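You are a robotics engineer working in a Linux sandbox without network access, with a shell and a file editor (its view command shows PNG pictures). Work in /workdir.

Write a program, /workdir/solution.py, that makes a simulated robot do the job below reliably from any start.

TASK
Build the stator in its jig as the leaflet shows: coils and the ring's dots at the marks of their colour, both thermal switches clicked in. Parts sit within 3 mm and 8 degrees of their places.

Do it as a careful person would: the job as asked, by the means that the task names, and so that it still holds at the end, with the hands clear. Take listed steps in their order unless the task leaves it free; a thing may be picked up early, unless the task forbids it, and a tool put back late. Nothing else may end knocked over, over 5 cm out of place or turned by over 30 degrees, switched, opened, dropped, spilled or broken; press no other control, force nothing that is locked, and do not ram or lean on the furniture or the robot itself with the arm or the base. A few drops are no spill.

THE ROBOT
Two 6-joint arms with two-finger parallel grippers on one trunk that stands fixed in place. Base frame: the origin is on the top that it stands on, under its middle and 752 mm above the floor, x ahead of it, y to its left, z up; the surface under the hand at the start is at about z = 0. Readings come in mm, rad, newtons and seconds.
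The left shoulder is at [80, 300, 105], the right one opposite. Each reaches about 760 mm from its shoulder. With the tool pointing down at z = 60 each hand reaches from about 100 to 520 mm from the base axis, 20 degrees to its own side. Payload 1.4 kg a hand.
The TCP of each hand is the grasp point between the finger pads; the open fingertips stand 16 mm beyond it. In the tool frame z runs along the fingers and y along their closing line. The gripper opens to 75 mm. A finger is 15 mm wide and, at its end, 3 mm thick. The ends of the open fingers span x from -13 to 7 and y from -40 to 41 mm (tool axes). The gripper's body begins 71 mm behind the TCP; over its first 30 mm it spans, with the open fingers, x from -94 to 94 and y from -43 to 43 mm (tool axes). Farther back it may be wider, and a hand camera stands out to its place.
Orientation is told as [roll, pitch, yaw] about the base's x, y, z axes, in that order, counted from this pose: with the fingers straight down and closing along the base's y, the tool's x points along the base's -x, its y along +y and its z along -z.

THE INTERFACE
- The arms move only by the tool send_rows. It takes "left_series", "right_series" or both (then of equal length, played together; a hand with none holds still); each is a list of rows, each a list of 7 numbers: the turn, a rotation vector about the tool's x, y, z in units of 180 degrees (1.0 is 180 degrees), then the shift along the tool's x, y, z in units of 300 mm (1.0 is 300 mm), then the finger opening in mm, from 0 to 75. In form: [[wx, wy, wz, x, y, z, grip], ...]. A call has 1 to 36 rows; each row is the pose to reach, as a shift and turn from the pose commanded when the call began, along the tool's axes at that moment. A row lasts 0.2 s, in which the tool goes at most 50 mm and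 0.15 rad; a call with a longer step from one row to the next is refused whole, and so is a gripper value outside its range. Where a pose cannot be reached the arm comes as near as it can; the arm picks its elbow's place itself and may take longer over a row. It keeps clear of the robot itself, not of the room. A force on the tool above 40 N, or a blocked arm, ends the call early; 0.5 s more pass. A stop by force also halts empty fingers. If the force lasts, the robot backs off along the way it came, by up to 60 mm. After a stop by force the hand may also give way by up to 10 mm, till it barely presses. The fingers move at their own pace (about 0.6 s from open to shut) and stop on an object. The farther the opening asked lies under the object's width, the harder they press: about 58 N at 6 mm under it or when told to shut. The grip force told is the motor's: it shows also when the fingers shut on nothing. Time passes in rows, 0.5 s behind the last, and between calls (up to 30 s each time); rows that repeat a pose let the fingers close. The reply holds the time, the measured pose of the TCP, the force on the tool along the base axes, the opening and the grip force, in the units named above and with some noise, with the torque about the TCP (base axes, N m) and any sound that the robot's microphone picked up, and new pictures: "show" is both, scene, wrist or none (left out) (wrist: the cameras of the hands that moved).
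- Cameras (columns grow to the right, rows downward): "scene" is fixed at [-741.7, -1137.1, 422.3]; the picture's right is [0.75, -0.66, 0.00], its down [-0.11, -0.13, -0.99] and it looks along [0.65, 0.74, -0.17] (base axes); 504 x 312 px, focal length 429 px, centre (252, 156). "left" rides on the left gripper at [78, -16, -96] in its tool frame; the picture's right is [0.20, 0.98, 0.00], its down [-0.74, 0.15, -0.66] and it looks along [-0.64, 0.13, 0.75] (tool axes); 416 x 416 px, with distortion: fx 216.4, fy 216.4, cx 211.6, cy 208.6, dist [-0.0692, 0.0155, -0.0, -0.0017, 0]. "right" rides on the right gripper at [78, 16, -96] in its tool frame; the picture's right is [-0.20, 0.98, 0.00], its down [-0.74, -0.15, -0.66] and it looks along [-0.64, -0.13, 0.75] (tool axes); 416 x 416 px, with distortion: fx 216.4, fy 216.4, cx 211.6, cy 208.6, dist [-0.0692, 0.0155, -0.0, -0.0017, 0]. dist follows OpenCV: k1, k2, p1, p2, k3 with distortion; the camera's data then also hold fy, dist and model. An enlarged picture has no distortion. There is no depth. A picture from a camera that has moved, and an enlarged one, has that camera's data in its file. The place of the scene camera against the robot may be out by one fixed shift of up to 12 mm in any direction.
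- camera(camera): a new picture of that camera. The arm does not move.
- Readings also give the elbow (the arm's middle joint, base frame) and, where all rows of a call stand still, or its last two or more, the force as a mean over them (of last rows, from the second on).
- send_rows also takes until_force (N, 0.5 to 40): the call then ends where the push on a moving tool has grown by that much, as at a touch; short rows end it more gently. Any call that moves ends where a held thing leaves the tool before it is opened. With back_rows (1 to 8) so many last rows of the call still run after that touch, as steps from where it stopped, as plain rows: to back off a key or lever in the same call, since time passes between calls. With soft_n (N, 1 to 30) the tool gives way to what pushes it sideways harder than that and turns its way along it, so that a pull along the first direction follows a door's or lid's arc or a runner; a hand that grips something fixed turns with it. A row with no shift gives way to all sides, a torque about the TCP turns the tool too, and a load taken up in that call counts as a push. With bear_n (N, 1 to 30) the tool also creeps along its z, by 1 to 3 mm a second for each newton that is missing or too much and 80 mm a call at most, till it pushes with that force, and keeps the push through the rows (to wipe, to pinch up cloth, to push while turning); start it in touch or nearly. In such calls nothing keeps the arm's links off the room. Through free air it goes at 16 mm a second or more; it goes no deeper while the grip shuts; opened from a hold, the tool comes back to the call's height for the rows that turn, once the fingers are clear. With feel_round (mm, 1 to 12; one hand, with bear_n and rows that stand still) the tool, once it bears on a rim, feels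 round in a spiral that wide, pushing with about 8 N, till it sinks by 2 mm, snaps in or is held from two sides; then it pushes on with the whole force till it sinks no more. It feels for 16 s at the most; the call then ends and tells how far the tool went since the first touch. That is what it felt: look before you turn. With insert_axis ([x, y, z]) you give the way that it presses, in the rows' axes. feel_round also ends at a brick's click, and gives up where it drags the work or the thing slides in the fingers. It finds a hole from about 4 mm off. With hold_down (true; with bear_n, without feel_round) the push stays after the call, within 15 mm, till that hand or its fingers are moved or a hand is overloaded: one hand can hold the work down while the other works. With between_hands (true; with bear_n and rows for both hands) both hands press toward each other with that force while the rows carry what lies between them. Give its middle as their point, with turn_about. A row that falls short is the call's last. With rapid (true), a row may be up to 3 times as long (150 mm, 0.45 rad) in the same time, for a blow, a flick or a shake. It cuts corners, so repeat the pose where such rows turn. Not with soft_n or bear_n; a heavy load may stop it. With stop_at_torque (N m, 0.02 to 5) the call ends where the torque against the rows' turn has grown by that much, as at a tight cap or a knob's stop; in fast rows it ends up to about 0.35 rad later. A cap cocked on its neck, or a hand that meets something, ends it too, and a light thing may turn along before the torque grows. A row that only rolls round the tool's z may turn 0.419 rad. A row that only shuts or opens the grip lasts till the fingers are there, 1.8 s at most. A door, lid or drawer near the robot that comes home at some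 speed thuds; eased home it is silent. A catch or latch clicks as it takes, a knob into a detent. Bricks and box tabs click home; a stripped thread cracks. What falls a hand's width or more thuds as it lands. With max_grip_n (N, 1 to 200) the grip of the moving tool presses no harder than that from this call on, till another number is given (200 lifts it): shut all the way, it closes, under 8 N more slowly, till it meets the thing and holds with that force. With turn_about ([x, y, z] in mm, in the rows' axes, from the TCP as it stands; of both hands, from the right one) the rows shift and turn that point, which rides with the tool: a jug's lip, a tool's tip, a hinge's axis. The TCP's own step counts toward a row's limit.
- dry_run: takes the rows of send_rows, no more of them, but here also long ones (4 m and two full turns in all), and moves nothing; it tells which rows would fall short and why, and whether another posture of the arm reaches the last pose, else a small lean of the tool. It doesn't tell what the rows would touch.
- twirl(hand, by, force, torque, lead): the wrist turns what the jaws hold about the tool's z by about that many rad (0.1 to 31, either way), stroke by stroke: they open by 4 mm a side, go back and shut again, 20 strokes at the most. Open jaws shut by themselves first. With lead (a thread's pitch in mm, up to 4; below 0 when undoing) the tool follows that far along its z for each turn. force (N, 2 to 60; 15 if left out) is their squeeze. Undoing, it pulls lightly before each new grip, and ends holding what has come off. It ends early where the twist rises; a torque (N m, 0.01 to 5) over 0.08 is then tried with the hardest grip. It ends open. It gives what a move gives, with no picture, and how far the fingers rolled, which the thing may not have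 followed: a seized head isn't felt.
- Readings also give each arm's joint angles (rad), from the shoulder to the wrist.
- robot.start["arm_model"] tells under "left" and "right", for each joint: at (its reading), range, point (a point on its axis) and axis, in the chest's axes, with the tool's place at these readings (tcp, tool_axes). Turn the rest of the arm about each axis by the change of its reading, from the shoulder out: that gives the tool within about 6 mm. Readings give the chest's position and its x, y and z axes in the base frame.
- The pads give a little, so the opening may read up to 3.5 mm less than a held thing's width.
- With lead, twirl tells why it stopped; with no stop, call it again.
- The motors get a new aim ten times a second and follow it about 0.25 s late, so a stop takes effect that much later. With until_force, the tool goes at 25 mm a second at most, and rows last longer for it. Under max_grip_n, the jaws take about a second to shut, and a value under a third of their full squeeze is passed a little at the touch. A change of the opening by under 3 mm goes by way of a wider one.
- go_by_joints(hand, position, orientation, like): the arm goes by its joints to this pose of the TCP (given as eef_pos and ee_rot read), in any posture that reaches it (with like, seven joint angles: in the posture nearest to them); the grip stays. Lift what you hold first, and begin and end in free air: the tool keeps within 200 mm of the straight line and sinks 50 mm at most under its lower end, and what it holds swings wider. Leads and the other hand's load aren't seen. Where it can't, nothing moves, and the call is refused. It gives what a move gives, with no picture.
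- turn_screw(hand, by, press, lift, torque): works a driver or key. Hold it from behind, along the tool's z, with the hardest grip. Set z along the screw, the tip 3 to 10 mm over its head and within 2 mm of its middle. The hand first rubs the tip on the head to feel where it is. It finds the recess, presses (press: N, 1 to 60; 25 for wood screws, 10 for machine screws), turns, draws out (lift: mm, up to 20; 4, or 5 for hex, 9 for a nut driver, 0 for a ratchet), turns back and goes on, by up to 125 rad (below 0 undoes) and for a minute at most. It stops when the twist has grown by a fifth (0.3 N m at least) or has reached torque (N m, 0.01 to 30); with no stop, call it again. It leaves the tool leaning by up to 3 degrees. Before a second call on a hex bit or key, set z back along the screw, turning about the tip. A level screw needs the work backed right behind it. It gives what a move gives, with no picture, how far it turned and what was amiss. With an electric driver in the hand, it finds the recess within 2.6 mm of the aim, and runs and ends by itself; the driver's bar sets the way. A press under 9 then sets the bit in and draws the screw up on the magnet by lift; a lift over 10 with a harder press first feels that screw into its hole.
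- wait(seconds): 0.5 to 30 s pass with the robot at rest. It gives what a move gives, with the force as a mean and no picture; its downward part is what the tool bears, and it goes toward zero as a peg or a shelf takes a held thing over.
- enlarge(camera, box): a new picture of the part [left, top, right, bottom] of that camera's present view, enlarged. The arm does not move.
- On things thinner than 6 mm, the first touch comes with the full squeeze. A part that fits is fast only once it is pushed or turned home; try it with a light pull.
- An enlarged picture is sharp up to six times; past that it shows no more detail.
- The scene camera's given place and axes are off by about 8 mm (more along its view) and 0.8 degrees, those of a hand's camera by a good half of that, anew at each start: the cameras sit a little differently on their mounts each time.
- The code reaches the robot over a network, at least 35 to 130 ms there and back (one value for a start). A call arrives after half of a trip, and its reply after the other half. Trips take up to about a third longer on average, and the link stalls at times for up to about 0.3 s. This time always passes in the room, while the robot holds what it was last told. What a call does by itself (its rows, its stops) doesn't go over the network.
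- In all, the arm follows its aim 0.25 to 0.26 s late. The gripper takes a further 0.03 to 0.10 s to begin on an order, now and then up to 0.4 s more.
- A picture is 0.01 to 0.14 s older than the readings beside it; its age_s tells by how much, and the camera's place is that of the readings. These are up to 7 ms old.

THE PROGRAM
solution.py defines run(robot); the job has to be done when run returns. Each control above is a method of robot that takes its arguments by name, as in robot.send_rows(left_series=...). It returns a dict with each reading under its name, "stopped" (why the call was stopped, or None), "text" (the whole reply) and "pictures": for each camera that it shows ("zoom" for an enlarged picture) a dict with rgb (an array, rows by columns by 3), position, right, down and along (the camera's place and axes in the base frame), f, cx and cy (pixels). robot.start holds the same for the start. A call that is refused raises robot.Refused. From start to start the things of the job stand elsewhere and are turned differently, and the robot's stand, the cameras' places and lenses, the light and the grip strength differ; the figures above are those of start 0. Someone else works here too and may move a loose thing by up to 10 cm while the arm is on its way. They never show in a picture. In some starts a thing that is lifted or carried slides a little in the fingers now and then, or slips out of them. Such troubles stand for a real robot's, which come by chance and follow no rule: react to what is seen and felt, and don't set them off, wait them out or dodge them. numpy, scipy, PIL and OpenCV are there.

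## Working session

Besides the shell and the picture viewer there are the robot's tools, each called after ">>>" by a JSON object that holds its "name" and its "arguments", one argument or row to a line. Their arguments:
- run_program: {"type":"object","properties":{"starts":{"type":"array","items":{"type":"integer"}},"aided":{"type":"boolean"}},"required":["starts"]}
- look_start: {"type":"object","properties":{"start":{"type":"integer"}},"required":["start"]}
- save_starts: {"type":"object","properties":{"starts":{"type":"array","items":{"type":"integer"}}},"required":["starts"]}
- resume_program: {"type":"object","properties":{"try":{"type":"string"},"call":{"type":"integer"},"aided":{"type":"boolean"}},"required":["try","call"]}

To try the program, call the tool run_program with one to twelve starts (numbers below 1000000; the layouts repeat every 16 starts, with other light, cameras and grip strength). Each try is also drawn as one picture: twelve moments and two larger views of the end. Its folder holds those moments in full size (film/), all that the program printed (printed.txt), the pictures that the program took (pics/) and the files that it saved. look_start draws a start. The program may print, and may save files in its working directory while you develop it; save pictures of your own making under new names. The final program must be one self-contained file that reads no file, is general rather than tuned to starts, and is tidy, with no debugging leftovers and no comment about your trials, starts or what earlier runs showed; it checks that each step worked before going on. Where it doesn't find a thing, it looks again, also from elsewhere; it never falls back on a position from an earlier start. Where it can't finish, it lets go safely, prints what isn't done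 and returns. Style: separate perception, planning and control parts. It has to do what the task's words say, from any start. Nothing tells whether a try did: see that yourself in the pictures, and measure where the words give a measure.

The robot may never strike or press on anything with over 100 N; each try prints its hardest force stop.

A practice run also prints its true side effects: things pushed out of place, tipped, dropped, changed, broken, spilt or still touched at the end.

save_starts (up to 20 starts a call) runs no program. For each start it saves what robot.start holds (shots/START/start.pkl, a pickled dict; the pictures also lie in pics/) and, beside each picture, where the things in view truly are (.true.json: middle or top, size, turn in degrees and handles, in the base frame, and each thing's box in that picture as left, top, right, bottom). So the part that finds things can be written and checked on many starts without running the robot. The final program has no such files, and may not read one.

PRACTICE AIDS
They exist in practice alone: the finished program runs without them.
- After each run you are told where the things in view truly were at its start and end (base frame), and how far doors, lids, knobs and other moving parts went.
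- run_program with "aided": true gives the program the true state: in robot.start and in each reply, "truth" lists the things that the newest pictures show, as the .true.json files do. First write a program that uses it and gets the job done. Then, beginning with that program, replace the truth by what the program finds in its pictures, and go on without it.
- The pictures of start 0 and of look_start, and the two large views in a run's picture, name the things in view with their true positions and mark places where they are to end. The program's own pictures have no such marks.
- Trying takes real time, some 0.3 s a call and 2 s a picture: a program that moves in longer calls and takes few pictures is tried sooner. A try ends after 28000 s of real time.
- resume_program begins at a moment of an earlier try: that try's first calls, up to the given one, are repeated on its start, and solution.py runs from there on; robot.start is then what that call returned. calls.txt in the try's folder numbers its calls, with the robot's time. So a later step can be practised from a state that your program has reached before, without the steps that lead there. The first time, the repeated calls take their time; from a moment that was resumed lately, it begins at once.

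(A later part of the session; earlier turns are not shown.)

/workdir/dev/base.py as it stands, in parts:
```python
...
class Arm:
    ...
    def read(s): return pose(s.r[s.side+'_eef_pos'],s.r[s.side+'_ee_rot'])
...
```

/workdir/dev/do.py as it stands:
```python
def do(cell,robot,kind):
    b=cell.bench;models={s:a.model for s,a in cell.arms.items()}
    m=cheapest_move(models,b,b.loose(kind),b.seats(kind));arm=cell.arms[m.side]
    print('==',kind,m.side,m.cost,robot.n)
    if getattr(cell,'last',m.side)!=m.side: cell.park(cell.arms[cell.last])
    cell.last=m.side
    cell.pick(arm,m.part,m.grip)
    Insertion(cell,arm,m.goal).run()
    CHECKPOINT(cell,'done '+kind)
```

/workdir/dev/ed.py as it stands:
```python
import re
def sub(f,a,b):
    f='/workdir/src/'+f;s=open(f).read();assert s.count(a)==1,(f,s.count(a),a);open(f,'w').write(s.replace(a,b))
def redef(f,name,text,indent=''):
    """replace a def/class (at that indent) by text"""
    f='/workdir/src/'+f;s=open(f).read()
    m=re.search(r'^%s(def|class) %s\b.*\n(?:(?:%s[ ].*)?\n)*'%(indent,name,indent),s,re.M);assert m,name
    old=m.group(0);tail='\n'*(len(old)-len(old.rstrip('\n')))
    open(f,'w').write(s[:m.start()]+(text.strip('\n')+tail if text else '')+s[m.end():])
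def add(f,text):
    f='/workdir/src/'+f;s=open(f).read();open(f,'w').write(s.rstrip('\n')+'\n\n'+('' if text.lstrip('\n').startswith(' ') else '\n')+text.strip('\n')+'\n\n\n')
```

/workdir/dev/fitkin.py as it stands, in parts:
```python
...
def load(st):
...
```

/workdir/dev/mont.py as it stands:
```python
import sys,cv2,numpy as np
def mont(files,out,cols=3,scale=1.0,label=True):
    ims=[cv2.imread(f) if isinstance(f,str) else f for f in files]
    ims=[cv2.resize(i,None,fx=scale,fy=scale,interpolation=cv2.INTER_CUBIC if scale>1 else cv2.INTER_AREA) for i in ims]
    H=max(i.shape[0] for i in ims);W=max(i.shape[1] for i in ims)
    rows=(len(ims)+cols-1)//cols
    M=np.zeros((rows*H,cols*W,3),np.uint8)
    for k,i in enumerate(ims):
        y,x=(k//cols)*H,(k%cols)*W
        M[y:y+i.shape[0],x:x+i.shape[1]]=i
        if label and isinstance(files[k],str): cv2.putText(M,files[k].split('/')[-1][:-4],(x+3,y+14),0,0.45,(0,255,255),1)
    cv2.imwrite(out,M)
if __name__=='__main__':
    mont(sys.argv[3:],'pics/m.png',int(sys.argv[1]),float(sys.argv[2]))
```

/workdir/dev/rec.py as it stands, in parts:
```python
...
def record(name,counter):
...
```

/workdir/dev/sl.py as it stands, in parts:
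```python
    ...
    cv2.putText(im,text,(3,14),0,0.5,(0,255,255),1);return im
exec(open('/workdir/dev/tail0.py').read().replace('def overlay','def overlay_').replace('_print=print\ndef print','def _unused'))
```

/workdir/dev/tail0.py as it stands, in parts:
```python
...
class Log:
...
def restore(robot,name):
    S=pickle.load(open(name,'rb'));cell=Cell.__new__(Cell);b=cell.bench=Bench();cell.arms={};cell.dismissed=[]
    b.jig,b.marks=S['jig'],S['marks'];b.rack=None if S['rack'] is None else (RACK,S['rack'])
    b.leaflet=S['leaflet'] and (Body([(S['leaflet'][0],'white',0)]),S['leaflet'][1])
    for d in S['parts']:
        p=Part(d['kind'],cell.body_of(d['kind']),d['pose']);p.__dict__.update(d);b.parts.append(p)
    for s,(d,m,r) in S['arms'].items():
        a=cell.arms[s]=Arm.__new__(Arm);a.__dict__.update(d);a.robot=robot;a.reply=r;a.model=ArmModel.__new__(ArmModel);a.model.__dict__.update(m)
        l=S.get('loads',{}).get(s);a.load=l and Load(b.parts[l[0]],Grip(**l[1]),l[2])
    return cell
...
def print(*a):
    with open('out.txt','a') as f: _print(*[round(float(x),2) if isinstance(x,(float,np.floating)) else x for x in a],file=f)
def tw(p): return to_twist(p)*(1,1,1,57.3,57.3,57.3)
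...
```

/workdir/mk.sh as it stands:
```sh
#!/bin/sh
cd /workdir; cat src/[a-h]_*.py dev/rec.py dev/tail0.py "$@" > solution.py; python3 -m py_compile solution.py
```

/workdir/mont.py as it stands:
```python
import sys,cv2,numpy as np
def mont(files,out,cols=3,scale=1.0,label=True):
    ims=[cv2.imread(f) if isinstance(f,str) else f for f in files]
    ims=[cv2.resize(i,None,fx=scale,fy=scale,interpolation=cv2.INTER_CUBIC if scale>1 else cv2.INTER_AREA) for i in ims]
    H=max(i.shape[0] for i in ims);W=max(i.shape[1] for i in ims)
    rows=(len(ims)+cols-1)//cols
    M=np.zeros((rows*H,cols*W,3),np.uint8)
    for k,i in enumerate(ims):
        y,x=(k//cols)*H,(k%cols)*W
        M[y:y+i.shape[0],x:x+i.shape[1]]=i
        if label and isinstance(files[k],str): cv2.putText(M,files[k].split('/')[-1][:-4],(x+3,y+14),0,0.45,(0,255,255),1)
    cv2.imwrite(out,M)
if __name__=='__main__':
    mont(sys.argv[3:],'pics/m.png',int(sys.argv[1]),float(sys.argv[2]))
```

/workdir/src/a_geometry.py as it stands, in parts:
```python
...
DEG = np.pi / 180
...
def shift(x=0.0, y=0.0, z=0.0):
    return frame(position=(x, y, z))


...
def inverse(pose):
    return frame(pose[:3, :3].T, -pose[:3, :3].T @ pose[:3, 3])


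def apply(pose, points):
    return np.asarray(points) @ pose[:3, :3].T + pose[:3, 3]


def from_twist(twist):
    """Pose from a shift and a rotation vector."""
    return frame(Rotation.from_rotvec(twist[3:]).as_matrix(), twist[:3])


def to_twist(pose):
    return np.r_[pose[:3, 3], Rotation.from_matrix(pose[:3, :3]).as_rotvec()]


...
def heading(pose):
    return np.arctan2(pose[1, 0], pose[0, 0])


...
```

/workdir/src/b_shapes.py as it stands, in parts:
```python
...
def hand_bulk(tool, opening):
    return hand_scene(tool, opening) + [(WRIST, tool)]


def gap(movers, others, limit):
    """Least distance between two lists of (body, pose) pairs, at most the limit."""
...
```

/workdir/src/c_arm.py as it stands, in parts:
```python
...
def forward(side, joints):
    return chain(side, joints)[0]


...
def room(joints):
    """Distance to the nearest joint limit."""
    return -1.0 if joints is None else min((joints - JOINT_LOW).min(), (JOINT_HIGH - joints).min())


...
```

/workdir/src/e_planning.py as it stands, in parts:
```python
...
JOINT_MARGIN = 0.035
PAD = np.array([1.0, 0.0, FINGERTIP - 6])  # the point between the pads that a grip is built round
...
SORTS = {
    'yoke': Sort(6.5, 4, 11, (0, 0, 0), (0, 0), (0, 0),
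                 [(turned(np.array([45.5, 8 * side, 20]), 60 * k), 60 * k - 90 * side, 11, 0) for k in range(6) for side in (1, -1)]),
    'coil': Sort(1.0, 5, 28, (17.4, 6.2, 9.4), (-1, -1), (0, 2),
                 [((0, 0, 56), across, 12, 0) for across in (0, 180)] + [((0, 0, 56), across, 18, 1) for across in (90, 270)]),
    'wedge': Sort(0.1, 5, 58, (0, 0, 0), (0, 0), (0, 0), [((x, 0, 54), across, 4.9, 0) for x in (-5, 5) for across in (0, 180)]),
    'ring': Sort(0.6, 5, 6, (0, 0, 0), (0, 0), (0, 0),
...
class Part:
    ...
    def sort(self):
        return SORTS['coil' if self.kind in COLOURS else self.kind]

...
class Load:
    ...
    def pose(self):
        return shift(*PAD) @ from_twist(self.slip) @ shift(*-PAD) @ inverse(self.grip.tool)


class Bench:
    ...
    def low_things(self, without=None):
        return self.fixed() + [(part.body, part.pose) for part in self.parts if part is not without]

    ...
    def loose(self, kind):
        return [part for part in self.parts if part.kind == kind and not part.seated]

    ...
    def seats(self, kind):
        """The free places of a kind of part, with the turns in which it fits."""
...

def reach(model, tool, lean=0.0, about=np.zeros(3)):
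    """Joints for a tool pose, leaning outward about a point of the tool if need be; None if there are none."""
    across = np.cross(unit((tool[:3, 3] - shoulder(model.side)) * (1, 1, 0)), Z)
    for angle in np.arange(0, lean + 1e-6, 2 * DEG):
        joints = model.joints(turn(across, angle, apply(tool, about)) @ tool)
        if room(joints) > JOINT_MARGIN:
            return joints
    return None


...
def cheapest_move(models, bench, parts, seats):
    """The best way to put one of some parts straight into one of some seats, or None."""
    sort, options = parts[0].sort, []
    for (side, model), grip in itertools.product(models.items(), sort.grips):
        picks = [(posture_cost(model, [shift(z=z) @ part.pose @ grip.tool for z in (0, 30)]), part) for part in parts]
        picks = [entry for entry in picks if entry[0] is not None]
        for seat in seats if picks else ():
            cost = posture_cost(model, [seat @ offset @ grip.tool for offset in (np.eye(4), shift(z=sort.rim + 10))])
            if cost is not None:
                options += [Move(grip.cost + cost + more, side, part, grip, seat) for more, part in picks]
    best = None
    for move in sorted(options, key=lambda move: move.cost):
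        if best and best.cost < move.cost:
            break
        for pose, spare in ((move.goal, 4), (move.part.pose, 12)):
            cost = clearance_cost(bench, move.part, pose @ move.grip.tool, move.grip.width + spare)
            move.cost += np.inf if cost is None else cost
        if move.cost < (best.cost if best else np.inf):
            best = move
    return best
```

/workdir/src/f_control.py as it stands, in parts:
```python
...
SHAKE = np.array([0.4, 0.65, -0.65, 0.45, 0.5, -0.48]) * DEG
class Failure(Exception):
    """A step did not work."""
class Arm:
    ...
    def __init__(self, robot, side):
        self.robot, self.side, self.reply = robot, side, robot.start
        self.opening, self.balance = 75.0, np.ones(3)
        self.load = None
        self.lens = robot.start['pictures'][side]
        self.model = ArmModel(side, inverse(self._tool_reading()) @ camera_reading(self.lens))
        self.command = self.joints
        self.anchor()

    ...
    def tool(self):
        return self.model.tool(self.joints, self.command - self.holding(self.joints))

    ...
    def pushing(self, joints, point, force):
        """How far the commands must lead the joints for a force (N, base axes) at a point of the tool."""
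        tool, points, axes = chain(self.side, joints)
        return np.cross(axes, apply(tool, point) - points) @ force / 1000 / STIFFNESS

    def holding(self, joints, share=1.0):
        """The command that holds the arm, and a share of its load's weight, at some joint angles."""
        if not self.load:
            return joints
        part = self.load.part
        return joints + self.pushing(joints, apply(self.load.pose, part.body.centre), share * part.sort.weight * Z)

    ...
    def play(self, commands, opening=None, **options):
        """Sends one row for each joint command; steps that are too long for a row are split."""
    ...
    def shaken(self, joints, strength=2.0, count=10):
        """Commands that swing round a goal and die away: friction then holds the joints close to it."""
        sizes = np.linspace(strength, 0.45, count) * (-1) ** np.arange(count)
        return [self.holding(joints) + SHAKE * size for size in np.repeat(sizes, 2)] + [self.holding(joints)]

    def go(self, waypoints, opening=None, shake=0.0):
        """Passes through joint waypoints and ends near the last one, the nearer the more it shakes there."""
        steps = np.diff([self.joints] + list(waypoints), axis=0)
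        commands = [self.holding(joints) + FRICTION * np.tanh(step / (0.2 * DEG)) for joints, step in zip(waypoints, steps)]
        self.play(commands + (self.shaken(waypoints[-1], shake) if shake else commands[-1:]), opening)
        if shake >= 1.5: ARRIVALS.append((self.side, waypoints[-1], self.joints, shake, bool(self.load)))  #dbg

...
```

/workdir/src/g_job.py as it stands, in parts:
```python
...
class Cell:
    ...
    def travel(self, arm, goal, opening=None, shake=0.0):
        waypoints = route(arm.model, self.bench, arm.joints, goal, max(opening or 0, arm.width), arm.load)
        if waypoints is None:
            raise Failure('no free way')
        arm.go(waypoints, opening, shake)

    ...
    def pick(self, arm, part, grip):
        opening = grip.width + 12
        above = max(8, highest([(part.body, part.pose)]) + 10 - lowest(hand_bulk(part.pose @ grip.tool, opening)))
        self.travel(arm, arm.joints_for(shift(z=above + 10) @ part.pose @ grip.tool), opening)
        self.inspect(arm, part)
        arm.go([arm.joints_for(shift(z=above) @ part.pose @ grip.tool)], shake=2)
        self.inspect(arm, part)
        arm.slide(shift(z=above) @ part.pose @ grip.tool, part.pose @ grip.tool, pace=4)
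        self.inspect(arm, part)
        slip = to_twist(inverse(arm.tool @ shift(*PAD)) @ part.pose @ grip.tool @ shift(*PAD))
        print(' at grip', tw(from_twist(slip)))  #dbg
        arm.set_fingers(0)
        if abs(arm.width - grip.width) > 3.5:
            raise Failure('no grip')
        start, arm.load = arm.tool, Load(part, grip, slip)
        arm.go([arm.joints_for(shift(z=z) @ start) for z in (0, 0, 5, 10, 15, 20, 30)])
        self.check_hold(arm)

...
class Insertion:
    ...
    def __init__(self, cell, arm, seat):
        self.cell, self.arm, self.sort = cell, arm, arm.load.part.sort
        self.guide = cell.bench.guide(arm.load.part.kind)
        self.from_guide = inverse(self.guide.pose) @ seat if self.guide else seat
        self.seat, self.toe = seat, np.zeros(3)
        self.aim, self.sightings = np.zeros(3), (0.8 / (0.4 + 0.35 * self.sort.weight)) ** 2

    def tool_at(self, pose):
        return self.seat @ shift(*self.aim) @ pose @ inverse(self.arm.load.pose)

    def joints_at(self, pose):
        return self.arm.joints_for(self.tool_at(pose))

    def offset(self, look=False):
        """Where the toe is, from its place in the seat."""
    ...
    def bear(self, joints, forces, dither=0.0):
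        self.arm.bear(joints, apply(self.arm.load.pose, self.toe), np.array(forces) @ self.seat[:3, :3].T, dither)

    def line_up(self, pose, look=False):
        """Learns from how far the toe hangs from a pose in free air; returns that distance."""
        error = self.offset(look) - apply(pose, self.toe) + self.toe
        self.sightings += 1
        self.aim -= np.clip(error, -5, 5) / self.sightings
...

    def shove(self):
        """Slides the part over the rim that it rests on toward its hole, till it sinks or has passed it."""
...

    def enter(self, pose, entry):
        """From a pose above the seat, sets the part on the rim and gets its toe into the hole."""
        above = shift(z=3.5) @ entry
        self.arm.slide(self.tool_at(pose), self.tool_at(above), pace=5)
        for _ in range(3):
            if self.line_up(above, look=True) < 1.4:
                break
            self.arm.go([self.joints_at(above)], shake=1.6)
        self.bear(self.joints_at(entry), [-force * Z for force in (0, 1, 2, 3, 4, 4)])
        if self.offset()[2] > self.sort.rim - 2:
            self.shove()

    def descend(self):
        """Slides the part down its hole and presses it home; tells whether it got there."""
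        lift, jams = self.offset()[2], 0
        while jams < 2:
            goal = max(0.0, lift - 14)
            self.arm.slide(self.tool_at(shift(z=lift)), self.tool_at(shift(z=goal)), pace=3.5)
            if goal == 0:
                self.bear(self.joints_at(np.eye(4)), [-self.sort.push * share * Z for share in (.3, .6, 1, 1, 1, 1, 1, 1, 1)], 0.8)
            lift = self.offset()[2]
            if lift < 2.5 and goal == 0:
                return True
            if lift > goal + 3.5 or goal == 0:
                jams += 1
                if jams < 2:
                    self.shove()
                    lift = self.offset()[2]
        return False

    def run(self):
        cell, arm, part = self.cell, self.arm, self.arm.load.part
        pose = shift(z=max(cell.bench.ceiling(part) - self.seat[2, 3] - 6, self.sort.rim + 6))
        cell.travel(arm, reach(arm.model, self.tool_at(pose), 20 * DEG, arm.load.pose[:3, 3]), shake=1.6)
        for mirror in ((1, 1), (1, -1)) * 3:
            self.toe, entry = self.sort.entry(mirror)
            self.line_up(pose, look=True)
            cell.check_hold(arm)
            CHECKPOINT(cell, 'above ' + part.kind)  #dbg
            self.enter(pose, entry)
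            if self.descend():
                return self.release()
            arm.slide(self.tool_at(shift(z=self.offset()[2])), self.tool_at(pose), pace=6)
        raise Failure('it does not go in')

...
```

```bash
cd /workdir; cut -c1-120 runs/028_start0/out.txt | grep -v -e world -e guide
```

```text
== red left 1.37 135
 inspect 0.71 [ 2.09  4.31 -3.74  0.46  0.12  1.86]
 inspect 0.69 [ 0.35  0.02 -0.28  0.14 -0.37  0.6 ]
 inspect 0.73 [ 0.07 -0.12  0.26 -0.04 -0.2  -0.34]
 at grip [ 0.55  0.63 -1.35  0.05  0.27  0.45]
 hold 0.66 [ 0.18  0.01 -1.93  0.11 -0.28  0.19] width 11.1
  offset True [-0.01  1.1  61.3 ] [ 0.41 -0.32  0.4 ] [0.5, -0.1, -1.7] 
 hold 0.68 [ 0.12 -0.01 -1.62  0.28 -0.03  0.57] width 11.1
# 147 above red 6 72
  offset True [-0.12  0.24 31.11] [-1.59  0.21  0.43] [-2.0, 0.9, -2.7] 
  offset True [-1.13  1.15 30.82] [-1.42 -0.21  0.96] [1.4, 0.3, -0.5] 
  offset True [-1.07  1.22 29.73] [-0.94 -0.21  0.38] [1.1, -1.4, -0.8] 
  offset False [-0.75  1.36 26.38] [-1.04 -0.22  0.2 ] [0.6, -0.9, 0.0] 
  offset True [-1.06  1.29 26.15] [-1.05 -0.13  0.24] [0.6, -0.9, 0.0] 
  offset False [-0.89  2.26 23.61] [-1.01 -0.27  0.5 ] [0.4, -1.6, 3.5] 
  offset False [-0.89  2.26 23.61] [-1.01 -0.27  0.5 ] [0.4, -1.6, 3.5] 
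  offset False [-1.38  2.36 20.21] [0.15 0.44 0.53] [-0.5, 0.7, 2.8] 
  offset True [-0.75  1.06 20.74] [0.12 0.52 0.77] [-0.5, 0.7, 2.8] 
  offset False [-1.38  2.45 20.07] [0.02 0.44 0.65] [1.4, -2.0, 3.9] 
  offset False [-0.55  1.56 20.09] [-0.09  0.38  0.8 ] [-0.3, -1.1, 4.0] 
  offset False [-0.8   1.48 20.09] [-0.2   0.38  0.78] [-2.5, 0.1, 1.7] 
  offset False [-0.67  1.29 19.9 ] [-0.2   0.33  0.78] [-0.2, -0.2, 4.0] 
  offset False [-0.55  1.12 19.8 ] [-0.26  0.32  0.68] [-1.5, -0.9, 4.2] 
  offset False [-0.44  0.97 19.71] [-0.2   0.21  0.67] [-2.4, -0.5, 3.0] 
  offset False [-0.31  0.59 19.42] [-0.26  0.2   0.57] [-1.9, -2.4, 3.9] 
  offset False [ 0.42 -0.02 16.44] [-0.36  0.08  0.59] [-2.4, -0.4, -0.1] 
  offset False [ 0.42 -0.02 16.44] [-0.36  0.08  0.59] [-2.4, -0.4, -0.1] 
  offset False [-1.57  2.06  3.68] [0.54 0.04 0.07] [-0.7, 0.8, -1.1] 
  offset False [-0.57  1.81 -0.39] [ 0.75 -0.04 -0.15] [-0.4, 0.7, 2.5] 
 seated 0.67 [ 0.37  0.56 -0.61  0.29 -0.34  0.27]
# 175 done red 8 124
== red left 1.44 175
 inspect 0.87 [-0.9  -0.33  2.73  0.44 -0.62  0.06]
 inspect 0.87 [-0.28  0.4   0.4   0.   -0.17  0.07]
 inspect 0.86 [-0.22  0.48 -0.49  0.03  0.23 -0.04]
 at grip [-0.77 -0.06 -0.23 -0.24  0.26  0.36]
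 hold 0.83 [-0.35  0.01 -0.41  0.01  0.34  0.25] width 11.4
  offset True [-0.65 -2.08 67.5 ] [-0.38  0.44 -1.04] [-0.2, 0.5, -3.0] 
 hold 0.78 [-0.23 -0.02 -0.58 -0.01  0.32  0.15] width 11.4
# 187 above red 13 148
  offset True [ 1.06 -0.78 37.58] [-1.87 -0.57 -0.02] [-2.2, 1.4, -0.5] 
  offset True [ 0.89 -0.62 37.56] [-1.49 -1.07 -0.  ] [0.0, 1.3, 2.3] 
  offset True [ 0.93 -0.59 37.49] [-1.24 -0.81 -0.31] [1.3, -0.7, 2.2] 
  offset False [ 1.12 -1.77 36.69] [-1.23 -1.08 -0.22] [0.2, -1.8, 9.2] 
  offset True [ 0.94 -0.38 37.5 ] [-1.29 -1.27 -0.12] [0.2, -1.8, 9.2] 
  offset False [ 0.45 -0.36 37.36] [-1.06 -1.06 -0.16] [0.2, -1.0, 4.2] 
  offset False [ 0.08 -0.01 37.3 ] [-1.06 -0.94 -0.17] [0.6, -0.7, 3.8] 
  offset False [-5.48 -2.42 29.85] [-1.75  0.04  0.14] [-2.3, 0.0, -0.9] 
  offset False [-5.48 -2.42 29.85] [-1.75  0.04  0.14] [-2.3, 0.0, -0.9] 
  offset False [-0.98 -0.64  9.73] [-0.4   0.04  0.12] [-2.0, 1.8, -2.9] 
  offset False [-1.26 -0.73  0.14] [ 0.09 -0.14  0.09] [-0.1, 0.8, 5.6] 
 seated 0.62 [-0.64 -0.12 -0.02 -0.04  0.41  0.32]
# 207 done red 14 189
== yellow left 1.39 207
 inspect 0.91 [ 1.22  0.1  -0.99  0.26  0.01  0.17]
 inspect 0.92 [-0.08 -0.44 -0.02 -0.05  0.28 -0.11]
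 inspect 0.87 [-0.25 -0.27 -0.26 -0.1   0.28 -0.12]
 at grip [ 0.06  0.59  0.15 -0.08  0.26  0.35]
 hold 0.82 [ 0.18 -0.11 -0.78 -0.78 -0.56  0.14] width 11.6
  offset True [-1.17 -0.19 69.96] [-0.08  0.09 -0.09] [-3.9, 4.4, -2.9] 
 hold 0.79 [ 0.07 -0.11 -0.68 -0.76 -0.19  0.02] width 11.6
# 219 above yellow 16 211
  offset True [-2.66 -2.61 28.62] [-2.1   0.48 -0.05] [0.4, -0.4, -0.5] 
  offset True [-1.91  1.52 29.36] [-1.85  0.46  0.  ] [2.5, -1.5, -0.3] 
  offset True [-1.    0.17 31.56] [-1.81  0.3   0.07] [-1.3, 1.7, -2.5] 
  offset False [-2.17  0.62 26.5 ] [-1.71  0.61  0.19] [-1.5, 2.1, -1.1] 
  offset True [-2.   -0.04 26.28] [-1.78  0.68  0.07] [-1.5, 2.1, -1.1] 
  offset False [-0.66 -0.26 12.32] [-1.55  1.37  0.  ] [2.0, -2.0, 0.1] 
  offset False [-0.66 -0.26 12.32] [-1.55  1.37  0.  ] [2.0, -2.0, 0.1] 
  offset False [-1.16  0.07  0.68] [ 0.12  0.34 -0.  ] [-1.7, 0.8, 3.3] 
 seated 0.77 [-1.21 -0.08  0.01  0.02  0.54 -0.21]
# 235 done yellow 16 240
== yellow left 3.5 235
 inspect 0.81 [-1.45  0.32  0.55 -0.16  0.12 -0.72]
 inspect 0.85 [ 1.13  0.49 -0.25  0.   -0.14  0.46]
 inspect 0.78 [-0.07 -0.5  -0.26  0.   -0.1   0.35]
 at grip [-1.17  0.33 -0.65 -0.44  0.13 -0.01]
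 hold 0.77 [-0.64 -0.11 -1.36 -0.58 -0.09  0.44] width 17.4
  offset True [ 2.38  0.49 66.65] [ 0.18  1.57 -0.1 ] [-1.8, 1.5, -3.6] 
 hold 0.77 [-0.93  0.04 -1.22 -0.19  1.32  0.29] width 17.4
# 247 above yellow 18 259
```

```bash
cd /workdir && cat > /tmp/a.py <<'E'
exec(open('/workdir/dev/sl.py').read())
A=pickle.load(open('runs/027_start0/arrivals.pkl','rb'))[4:]+pickle.load(open('runs/028_start0/arrivals.pkl','rb'))
D=np.array([(j-g)/DEG for s,g,j,sh,l in A]);E=np.array([(forward(s,j)-forward(s,g))[:3,3] for s,g,j,sh,l in A])
for d,e,a in zip(D,E,A): print(d,e,a[3:],a[1].round(1))
print(np.median(D,0),1.48*np.median(abs(D-np.median(D,0)),0))
cell=restore(None,'runs/028_start0/state247.pkl');a=cell.arms['left'];print(a.joints,tw(a.load.grip.tool))
E
python3 /tmp/a.py
```

```text
[0.1  0.03 0.42 0.4  0.03 0.08] [-3.43  1.65 -1.25] (1.6, True) [0.6 0.5 1.5 1.2 1.6 0.6]
[ 0.07 -0.02  0.11 -0.08 -0.04  0.08] [-0.49  0.03 -0.43] (2, False) [ 1.1 -0.1  2.   1.2  1.4 -1.5]
[ 0.03  0.01  0.27 -0.07 -0.1  -0.07] [-0.83  0.1  -1.24] (1.6, True) [ 0.7  0.4  1.3  1.4  1.4 -0.9]
[ 0.16 -0.18  0.58 -0.22 -0.08  0.29] [-2.15  0.09 -1.42] (1.6, True) [ 0.7  0.4  1.5  1.2  1.5 -0.9]
[ 0.16 -0.05  0.38  0.25 -0.04  0.34] [-3.02  1.02 -1.37] (1.6, True) [ 0.7  0.3  1.5  1.2  1.5 -0.9]
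[0.14 0.17 0.07 0.13 0.05 0.2 ] [-1.26 -0.01 -1.25] (1.6, True) [ 0.7  0.3  1.5  1.2  1.5 -0.9]
[ 0.07 -0.22  0.37  0.01  0.09  0.03] [-1.4   0.93 -0.3 ] (1.6, True) [ 0.7  0.3  1.5  1.2  1.4 -0.9]
[0.16 0.03 0.05 0.11 0.07 0.09] [-0.74  0.46 -0.3 ] (2, False) [ 1.1 -0.1  2.   1.2  1.4 -1.5]
[ 0.    0.18  0.39 -0.04 -0.07 -0.14] [-0.97  0.64 -2.68] (1.6, True) [ 0.7  0.4  1.3  1.4  1.5 -0.9]
[ 0.17  0.18  0.27  0.14 -0.07  0.22] [-2.29  0.25 -2.21] (1.6, True) [ 0.7  0.4  1.5  1.2  1.5 -0.9]
[ 0.06  0.35  0.29  0.24 -0.32  0.13] [-2.68  0.55 -3.3 ] (1.6, True) [ 0.7  0.4  1.5  1.2  1.5 -0.9]
[ 0.06 -0.12  0.29  0.24 -0.19  0.24] [-2.5   0.82 -0.59] (1.6, True) [ 0.7  0.4  1.5  1.2  1.5 -0.9]
[-0.01 -0.29  0.23  0.2   0.08 -0.04] [-1.85  0.17  0.7 ] (2, False) [-0.1  0.3  1.6  1.1  1.5 -0.6]
[0.16 0.19 0.05 0.28 0.14 0.13] [-1.43  0.42 -1.29] (1.6, True) [ 0.8  0.6  1.   1.5  1.4 -0.8]
[ 0.18 -1.22  0.44 -0.32 -0.3   0.16] [-1.9  -1.17  5.98] (1.6, True) [ 0.8  0.6  1.2  1.4  1.4 -0.8]
[ 0.16 -0.97 -0.24  0.25  0.04 -0.04] [-0.77 -0.63  7.38] (1.6, True) [ 0.8  0.6  1.2  1.3  1.4 -0.8]
[ 0.18 -1.07 -0.3   0.18 -0.13  0.23] [-1.04 -1.47  8.2 ] (1.6, True) [ 0.8  0.6  1.2  1.3  1.4 -0.8]
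[ 0.05 -0.22  0.22 -0.2   0.06 -0.02] [-0.15  0.05 -0.22] (2, False) [ 0.2 -0.1  2.1  1.1  1.6  0.1]
[ 0.16 -0.11  0.11  0.26  0.01  0.13] [-1.93  0.08  0.36] (1.6, True) [0.7 0.6 0.9 1.5 1.6 0.1]
[ 0.03 -0.03  0.63 -0.13  0.15 -0.04] [-1.29  1.45 -2.44] (1.6, True) [0.7 0.6 1.2 1.3 1.6 0.1]
[ 0.14 -0.04  0.18  0.2   0.26  0.14] [-1.39  0.75 -0.46] (1.6, True) [0.7 0.6 1.2 1.3 1.6 0.1]
[-0.13  0.21  0.09  0.07 -0.09 -0.13] [-0.92  0.41 -1.63] (2, False) [-0.3  0.4  1.5  1.2  1.5 -0.6]
[ 0.24 -0.03  0.49 -0.    0.2   0.11] [-1.94  0.63 -1.95] (1.6, True) [0.7 0.3 1.4 1.5 1.7 1.7]
[ 0.14 -0.03  0.27  0.13  0.01  0.11] [0.06 0.27 0.23 0.18 0.12 0.15]
[0.73 0.29 1.43 1.47 1.75 1.73] [  0.     0.4   64.05 122.06 122.06 -10.68]
```

```bash
cd /workdir && cat > /tmp/e.py <<'E'
exec(open('/workdir/dev/ed.py').read())
sub('f_control.py',"        self.load = None\n","        self.load = None\n        self.trim, self.arrivals = np.array([0, 0, -0.2, 0, 0, 0]) * DEG, 3  # what the joints fall short by, on average\n")
sub('f_control.py',"            return joints\n        part","            return joints + self.trim\n        part")
sub('f_control.py',"return joints + self.pushing(joints, apply","return joints + self.trim + self.pushing(joints, apply")
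sub('f_control.py',"        if shake >= 1.5: ARR","""        if shake and not (self.load and self.load.part.sort.weight > 2):
            self.arrivals += 1
            self.trim += np.clip(waypoints[-1] - self.joints, -0.5 * DEG, 0.5 * DEG) / min(self.arrivals, 10)
        if shake >= 1.5: ARR""")
redef('f_control.py','joints_for','''
    def joints_for(self, tool, about=PAD):
        """Joints for a tool pose; near the wrist's limit the tool leans about one of its points."""
        joints = reach(self.model, tool, 20 * DEG, about, 0.015)
        joints = self.model.joints(tool) if joints is None else joints
        if room(joints) < -0.06:
            raise Failure('out of reach')
        return joints
''','    ')
redef('f_control.py','slide','''
    def slide(self, start, goal, pace, about=PAD):
        """Moves the tool along a line, by so many mm a swing, with a dither that takes the friction out."""
        count = int(np.ceil(np.linalg.norm(goal[:3, 3] - start[:3, 3]) / pace / 2)) * 2 + 2
        twist, commands = to_twist(inverse(start) @ goal), []
        for k in range(1, count + 1):
            joints = self.joints_for(start @ from_twist(twist * k / count), about)
            commands += [self.holding(joints) + SHAKE * 1.1 * (-1) ** (k + 1)] * 2
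        self.play(commands + self.shaken(joints, 1.2, 6))
''','    ')
sub('e_planning.py',"about=np.zeros(3)):","about=np.zeros(3), margin=JOINT_MARGIN):")
sub('e_planning.py',"        if room(joints) > JOINT_MARGIN:\n            return joints","        if room(joints) > margin:\n            return joints")
sub('e_planning.py',"(-1, -1), (0, 2)","(-1.7, -0.8), (0, 2)")
sub('g_job.py',"(0.8 / (0.4 + 0.35 * self.sort.weight)) ** 2","(1.2 / (0.3 + 0.25 * self.sort.weight)) ** 2")
sub('g_job.py',"""        return self.arm.joints_for(self.tool_at(pose))
""","""        return self.arm.joints_for(self.tool_at(pose), apply(self.arm.load.pose, self.toe))

    def slide(self, start, goal, pace):
        self.arm.slide(self.tool_at(start), self.tool_at(goal), pace, apply(self.arm.load.pose, self.toe))
""")
redef('g_job.py','line_up','''
    def is_lined_up(self, pose):
        """Looks how far the toe hangs from a pose, and learns from that unless it rests on something."""
        error = self.offset(look=True) - apply(pose, self.toe) + self.toe
        if error[2] < 3:
            self.sightings += 1
            self.aim -= np.clip(error, -5, 5) / self.sightings
        return error[2] >= 3 or np.hypot(*error[:2]) < 1.8
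''','    ')
redef('g_job.py','enter','''
    def enter(self, pose, entry):
        """From a pose above the seat, sets the part on the rim and gets its toe into the hole."""
        above = shift(z=3.5) @ entry
        self.slide(pose, above, 6)
        for _ in range(2):
            if self.is_lined_up(above):
                break
            self.arm.go([self.joints_at(above)], shake=1.6)
        self.bear(self.joints_at(entry), [-force * Z for force in (0, 1, 2, 3, 4, 4)])
        if self.offset()[2] > self.sort.rim - 2:
            self.shove()
''','    ')
sub('g_job.py',"self.arm.slide(self.tool_at(shift(z=lift)), self.tool_at(shift(z=goal)), pace=3.5)","self.slide(shift(z=lift), shift(z=goal), 4)")
sub('g_job.py',"arm.slide(self.tool_at(shift(z=self.offset()[2])), self.tool_at(pose), pace=6)","self.slide(shift(z=self.offset()[2]), pose, 8)")
sub('g_job.py',"cell.travel(arm, reach(arm.model, self.tool_at(pose), 20 * DEG, arm.load.pose[:3, 3]), shake=1.6)","cell.travel(arm, self.joints_at(pose), shake=1.6)")
sub('g_job.py',"self.line_up(pose, look=True)","self.is_lined_up(pose)")
sub('g_job.py',"part.pose @ grip.tool, pace=4)","part.pose @ grip.tool, 5)")
t=open('/workdir/dev/tail0.py').read()
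t=t.replace("a.__dict__.update(d);a.robot","a.trim,a.arrivals=np.array([-.1,0,-.27,-.1,0,-.1])*DEG*(1 if s=='left' else np.array([0,0,1,0,0,0])),5;a.__dict__.update(d);a.robot")
open('/workdir/dev/tail0.py','w').write(t)
E
python3 /tmp/e.py; cat > dev/x7.py <<'E'
def run(robot):
    robot=Log(robot);robot.n=235;cell=restore(robot,'/workdir/runs/028_start0/state235.pkl')
    record('search_edges',lambda:robot.n);record('fit_edges',lambda:robot.n)
    for kind in ['yellow']+['blue']*2+['wedge']*6: do(cell,robot,kind)
E
./mk.sh dev/do.py dev/x7.py; cat > /tmp/a.py <<'E'
exec(open('/workdir/dev/sl.py').read())
cell=restore(None,'runs/028_start0/state235.pkl');b=cell.bench;models={s:a.model for s,a in cell.arms.items()}
for kind in ['yellow']+['blue']*2+['wedge']*6+['ring']+['switch']*2:
    t=time.time();m=cheapest_move(models,b,b.loose(kind),b.seats(kind));print(kind,m and (m.side,round(m.cost,2),m.grip.width,tw(m.grip.tool)[:3]),round(time.time()-t,1))
    m.part.pose=m.goal;m.part.seated=True
E
python3 /tmp/a.py
```

```text
yellow ('left', np.float64(3.5), 18, array([ 0.  ,  0.4 , 64.05])) 0.1
blue ('left', np.float64(1.06), 12, array([ 1.,  0., 64.])) 0.2
blue ('left', np.float64(2.94), 12, array([-1.,  0., 64.])) 0.1
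wedge ('right', np.float64(4.5), 4.9, array([ 6.,  0., 62.])) 2.8
wedge ('right', np.float64(6.54), 4.9, array([ 7.37,  0.  , 61.7 ])) 3.1
wedge None 2.7Traceback (most recent call last):
  File "/tmp/a.py", line 5, in <module>
    m.part.pose=m.goal;m.part.seated=True
                ^^^^^^
AttributeError: 'NoneType' object has no attribute 'goal'
```

```bash
cd /workdir && cat > /tmp/a.py <<'E'
exec(open('/workdir/dev/sl.py').read())
cell=restore(None,'runs/028_start0/state235.pkl');b=cell.bench;models={s:a.model for s,a in cell.arms.items()}
for kind in ['yellow']+['blue']*2:
    m=cheapest_move(models,b,b.loose(kind),b.seats(kind));m.part.pose=m.goal;m.part.seated=True
w=b.loose('wedge')[0]
for seat in b.seats('wedge')[:4]:
  for g in SORTS['wedge'].grips[::11]:
    hand=hand_bulk(seat@g.tool,g.width+4)
    print(round(heading(seat)/DEG),tw(g.tool)[:3],[ (p.kind,round(gap(hand,[(p.body,p.pose)],6),1)) for p in b.parts if p.seated and gap(hand,[(p.body,p.pose)],6)<6],[round(room(m.joints(seat@g.tool)),2) for m in models.values()],[round(room(m.joints(shift(z=68)@seat@g.tool)),2) for m in models.values()])
E
python3 /tmp/a.py
```

```text
116 [-4.  0. 62.] [('yellow', np.float64(-2.5)), ('red', np.float64(-2.5))] [np.float64(-0.66), np.float64(0.12)] [np.float64(-0.66), -1.0]
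116 [-6.  0. 62.] [('yellow', np.float64(-2.0)), ('red', np.float64(-1.8))] [np.float64(0.24), np.float64(0.11)] [np.float64(-0.04), np.float64(-0.02)]
116 [ 6.  0. 62.] [('yellow', np.float64(1.6)), ('red', np.float64(1.7))] [np.float64(-0.65), np.float64(0.1)] [np.float64(-0.65), -1.0]
116 [ 4.  0. 62.] [('yellow', np.float64(-1.3)), ('red', np.float64(-1.3))] [np.float64(0.26), np.float64(0.09)] [np.float64(-0.02), np.float64(-0.04)]
-64 [-4.  0. 62.] [('yellow', np.float64(-1.3)), ('red', np.float64(-1.3))] [np.float64(0.26), np.float64(0.09)] [np.float64(-0.02), np.float64(-0.04)]
-64 [-6.  0. 62.] [('yellow', np.float64(1.6)), ('red', np.float64(1.7))] [np.float64(-0.65), np.float64(0.1)] [np.float64(-0.65), -1.0]
-64 [ 6.  0. 62.] [('yellow', np.float64(-2.0)), ('red', np.float64(-1.8))] [np.float64(0.24), np.float64(0.11)] [np.float64(-0.04), np.float64(-0.02)]
-64 [ 4.  0. 62.] [('yellow', np.float64(-2.5)), ('red', np.float64(-2.5))] [np.float64(-0.66), np.float64(0.12)] [np.float64(-0.66), -1.0]
176 [-4.  0. 62.] [('blue', np.float64(-2.5)), ('yellow', np.float64(-2.5))] [np.float64(-0.25), np.float64(0.01)] [np.float64(-0.25), np.float64(0.0)]
176 [-6.  0. 62.] [('blue', np.float64(-2.0)), ('yellow', np.float64(-2.0))] [np.float64(0.25), np.float64(0.22)] [np.float64(-0.03), np.float64(-0.11)]
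176 [ 6.  0. 62.] [('blue', np.float64(1.6)), ('yellow', np.float64(1.6))] [np.float64(-0.22), np.float64(0.03)] [np.float64(-0.23), np.float64(0.03)]
176 [ 4.  0. 62.] [('blue', np.float64(-1.3)), ('yellow', np.float64(-1.3))] [np.float64(0.26), np.float64(0.24)] [np.float64(-0.01), np.float64(-0.08)]
-4 [-4.  0. 62.] [('blue', np.float64(-1.3)), ('yellow', np.float64(-1.3))] [np.float64(0.26), np.float64(0.24)] [np.float64(-0.01), np.float64(-0.08)]
-4 [-6.  0. 62.] [('blue', np.float64(1.6)), ('yellow', np.float64(1.6))] [np.float64(-0.22), np.float64(0.03)] [np.float64(-0.23), np.float64(0.03)]
-4 [ 6.  0. 62.] [('blue', np.float64(-2.0)), ('yellow', np.float64(-2.0))] [np.float64(0.25), np.float64(0.22)] [np.float64(-0.03), np.float64(-0.11)]
-4 [ 4.  0. 62.] [('blue', np.float64(-2.5)), ('yellow', np.float64(-2.5))] [np.float64(-0.25), np.float64(0.01)] [np.float64(-0.25), np.float64(0.0)]
```

```bash
cd /workdir && cat > /tmp/e.py <<'E'
exec(open('/workdir/dev/ed.py').read())
sub('e_planning.py',"[((x, 0, 54), across, 4.9, 0) for x in (-5, 5) for across in (0, 180)]","[((x, 0, 55.5), across, 4.9, 0) for x in (-8.5, 8.5) for across in (0, 180)]")
sub('e_planning.py',"shift(z=sort.rim + 10))])","shift(z=min(sort.rim + 5, 40)))])")
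E
python3 /tmp/e.py; cat > /tmp/a.py <<'E'
exec(open('/workdir/dev/sl.py').read())
cell=restore(None,'runs/028_start0/state235.pkl');b=cell.bench;models={s:a.model for s,a in cell.arms.items()}
for kind in ['yellow']+['blue']*2+['wedge']*6+['ring']+['switch']*2:
    t=time.time();m=cheapest_move(models,b,b.loose(kind),b.seats(kind));print(kind,m and (m.side,round(m.cost,2),m.grip.width,tw(m.grip.tool)[:3],round(np.arccos(-m.grip.tool[2,2])/DEG),gap(hand_bulk(m.goal@m.grip.tool,m.grip.width+4),b.low_things(m.part),6)),round(time.time()-t,1))
    m.part.pose=m.goal;m.part.seated=True
E
python3 /tmp/a.py;./mk.sh dev/do.py dev/x7.py
```

```text
yellow ('left', np.float64(3.37), 18, array([ 0.  ,  0.4 , 64.05]), 10, np.float64(2.4364811541016405)) 0.1
blue ('left', np.float64(0.98), 12, array([ 1.,  0., 64.]), 0, np.float64(5.549999999999997)) 0.2
blue ('left', np.float64(2.84), 12, array([-1.,  0., 64.]), 0, np.float64(1.3064891889528827)) 0.1
wedge ('right', np.float64(1.53), 4.9, array([ 9.5,  0. , 63.5]), 0, np.float64(3.0120445752324763)) 1.2
wedge ('right', np.float64(2.68), 4.9, array([-8.9 ,  0.  , 63.55]), 10, np.float64(1.454629190265079)) 1.8
wedge ('right', np.float64(2.84), 4.9, array([-8.9 ,  0.  , 63.55]), 10, np.float64(1.4546291902651127)) 1.3
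wedge ('right', np.float64(2.93), 4.9, array([ 6.7 ,  0.  , 63.36]), 20, np.float64(1.8660365333760245)) 0.9
wedge ('right', np.float64(3.02), 4.9, array([ 6.7 ,  0.  , 63.36]), 20, np.float64(1.8952284511619553)) 0.5
wedge ('right', np.float64(3.13), 4.9, array([ 6.7 ,  0.  , 63.36]), 20, np.float64(1.8952284511619553)) 0.2
ring ('right', np.float64(1.11), 14.8, array([-0.4 , 28.  , 31.55]), 10, 6) 0.4
switch ('right', np.float64(1.49), 7.9, array([-0.4 ,  0.  , 27.05]), 10, np.float64(3.8430906704327796)) 0.2
switch ('right', np.float64(2.17), 7.9, array([-0.4 ,  0.  , 27.05]), 10, np.float64(3.843090670432776)) 0.1
```

>>> {"name": "resume_program", "arguments": {
  "try": "runs/028_start0",
  "call": 235
}}

```text
start 0: the program crashed; ended at 882 s after 196 calls; force stops 0; side effects: ss coil is still touched; picture: runs/029_start0/film.png
truly, at the start (base frame, mm): stator yoke middle [411.0, 198.0, 14.0], turned -94.0 degrees; red coil middle [177.0, 90.0, 32.0], turned 35.0 degrees; slot wedge middle [400.0, -130.0, 33.0], turned 0.0 degrees; yellow coil middle [402.0, 425.0, 32.0], turned 76.0 degrees; slot wedge middle [400.0, -166.0, 33.0], turned 0.0 degrees; blue coil middle [204.0, 248.0, 32.0], turned 138.0 degrees; slot wedge middle [400.0, -202.0, 33.0], turned 0.0 degrees; red coil middle [397.0, 333.0, 32.0], turned -31.0 degrees; slot wedge middle [400.0, -238.0, 33.0], turned 0.0 degrees; yellow coil middle [280.0, 263.0, 32.0], turned -1.0 degrees; slot wedge middle [400.0, -274.0, 33.0], turned 0.0 degrees; blue coil middle [330.0, 326.0, 32.0], turned 78.0 degrees; slot wedge middle [400.0, -310.0, 33.0], turned 0.0 degrees; link ring middle [188.0, -112.0, 12.0], turned -120.0 degrees; thermal switch middle [293.0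, -284.0, 12.0], turned 45.0 degrees; wire spool middle [700.0, -420.0, 50.0], turned -82.0 degrees
truly, at the end (base frame, mm): stator yoke middle [319.0, 49.0, 33.0], turned -154.0 degrees; red coil middle [328.0, 74.0, 40.0], turned 82.0 degrees; slot wedge middle [400.0, -130.0, 33.0], turned 0.0 degrees; yellow coil middle [301.0, 61.0, 40.0], turned 146.0 degrees; slot wedge middle [400.0, -166.0, 33.0], turned 0.0 degrees; blue coil middle [204.0, 248.0, 32.0], turned 138.0 degrees; slot wedge middle [400.0, -202.0, 33.0], turned 0.0 degrees; red coil middle [355.0, 29.0, 52.0], turned -48.0 degrees; slot wedge middle [400.0, -238.0, 33.0], turned 0.0 degrees; yellow coil middle [379.0, 8.0, 40.0], turned -32.0 degrees; slot wedge middle [400.0, -274.0, 33.0], turned 0.0 degrees; blue coil middle [299.0, 24.0, 109.0], turned -151.0 degrees; slot wedge middle [400.0, -310.0, 33.0], turned 0.0 degrees; link ring middle [188.0, -112.0, 12.0], turned -120.0 degrees; thermal switch middle [288.0, -163.0, 12.0], turned -88.0 degrees; thermal switch middle [293.0, -284.0, 12.0], turned 45.0 degrees
Traceback (most recent call last):
  File "solution.py", line 1655, in run
    for kind in ['yellow']+['blue']*2+['wedge']*6: do(cell,robot,kind)
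                                                   ~~^^^^^^^^^^^^^^^^^
  File "solution.py", line 1650, in do
    Insertion(cell,arm,m.goal).run()
    ~~~~~~~~~~~~~~~~~~~~~~~~~~~~~~^^
  File "solution.py", line 1542, in run
    raise Failure('it does not go in')
<run_path>.Failure: it does not go in
```

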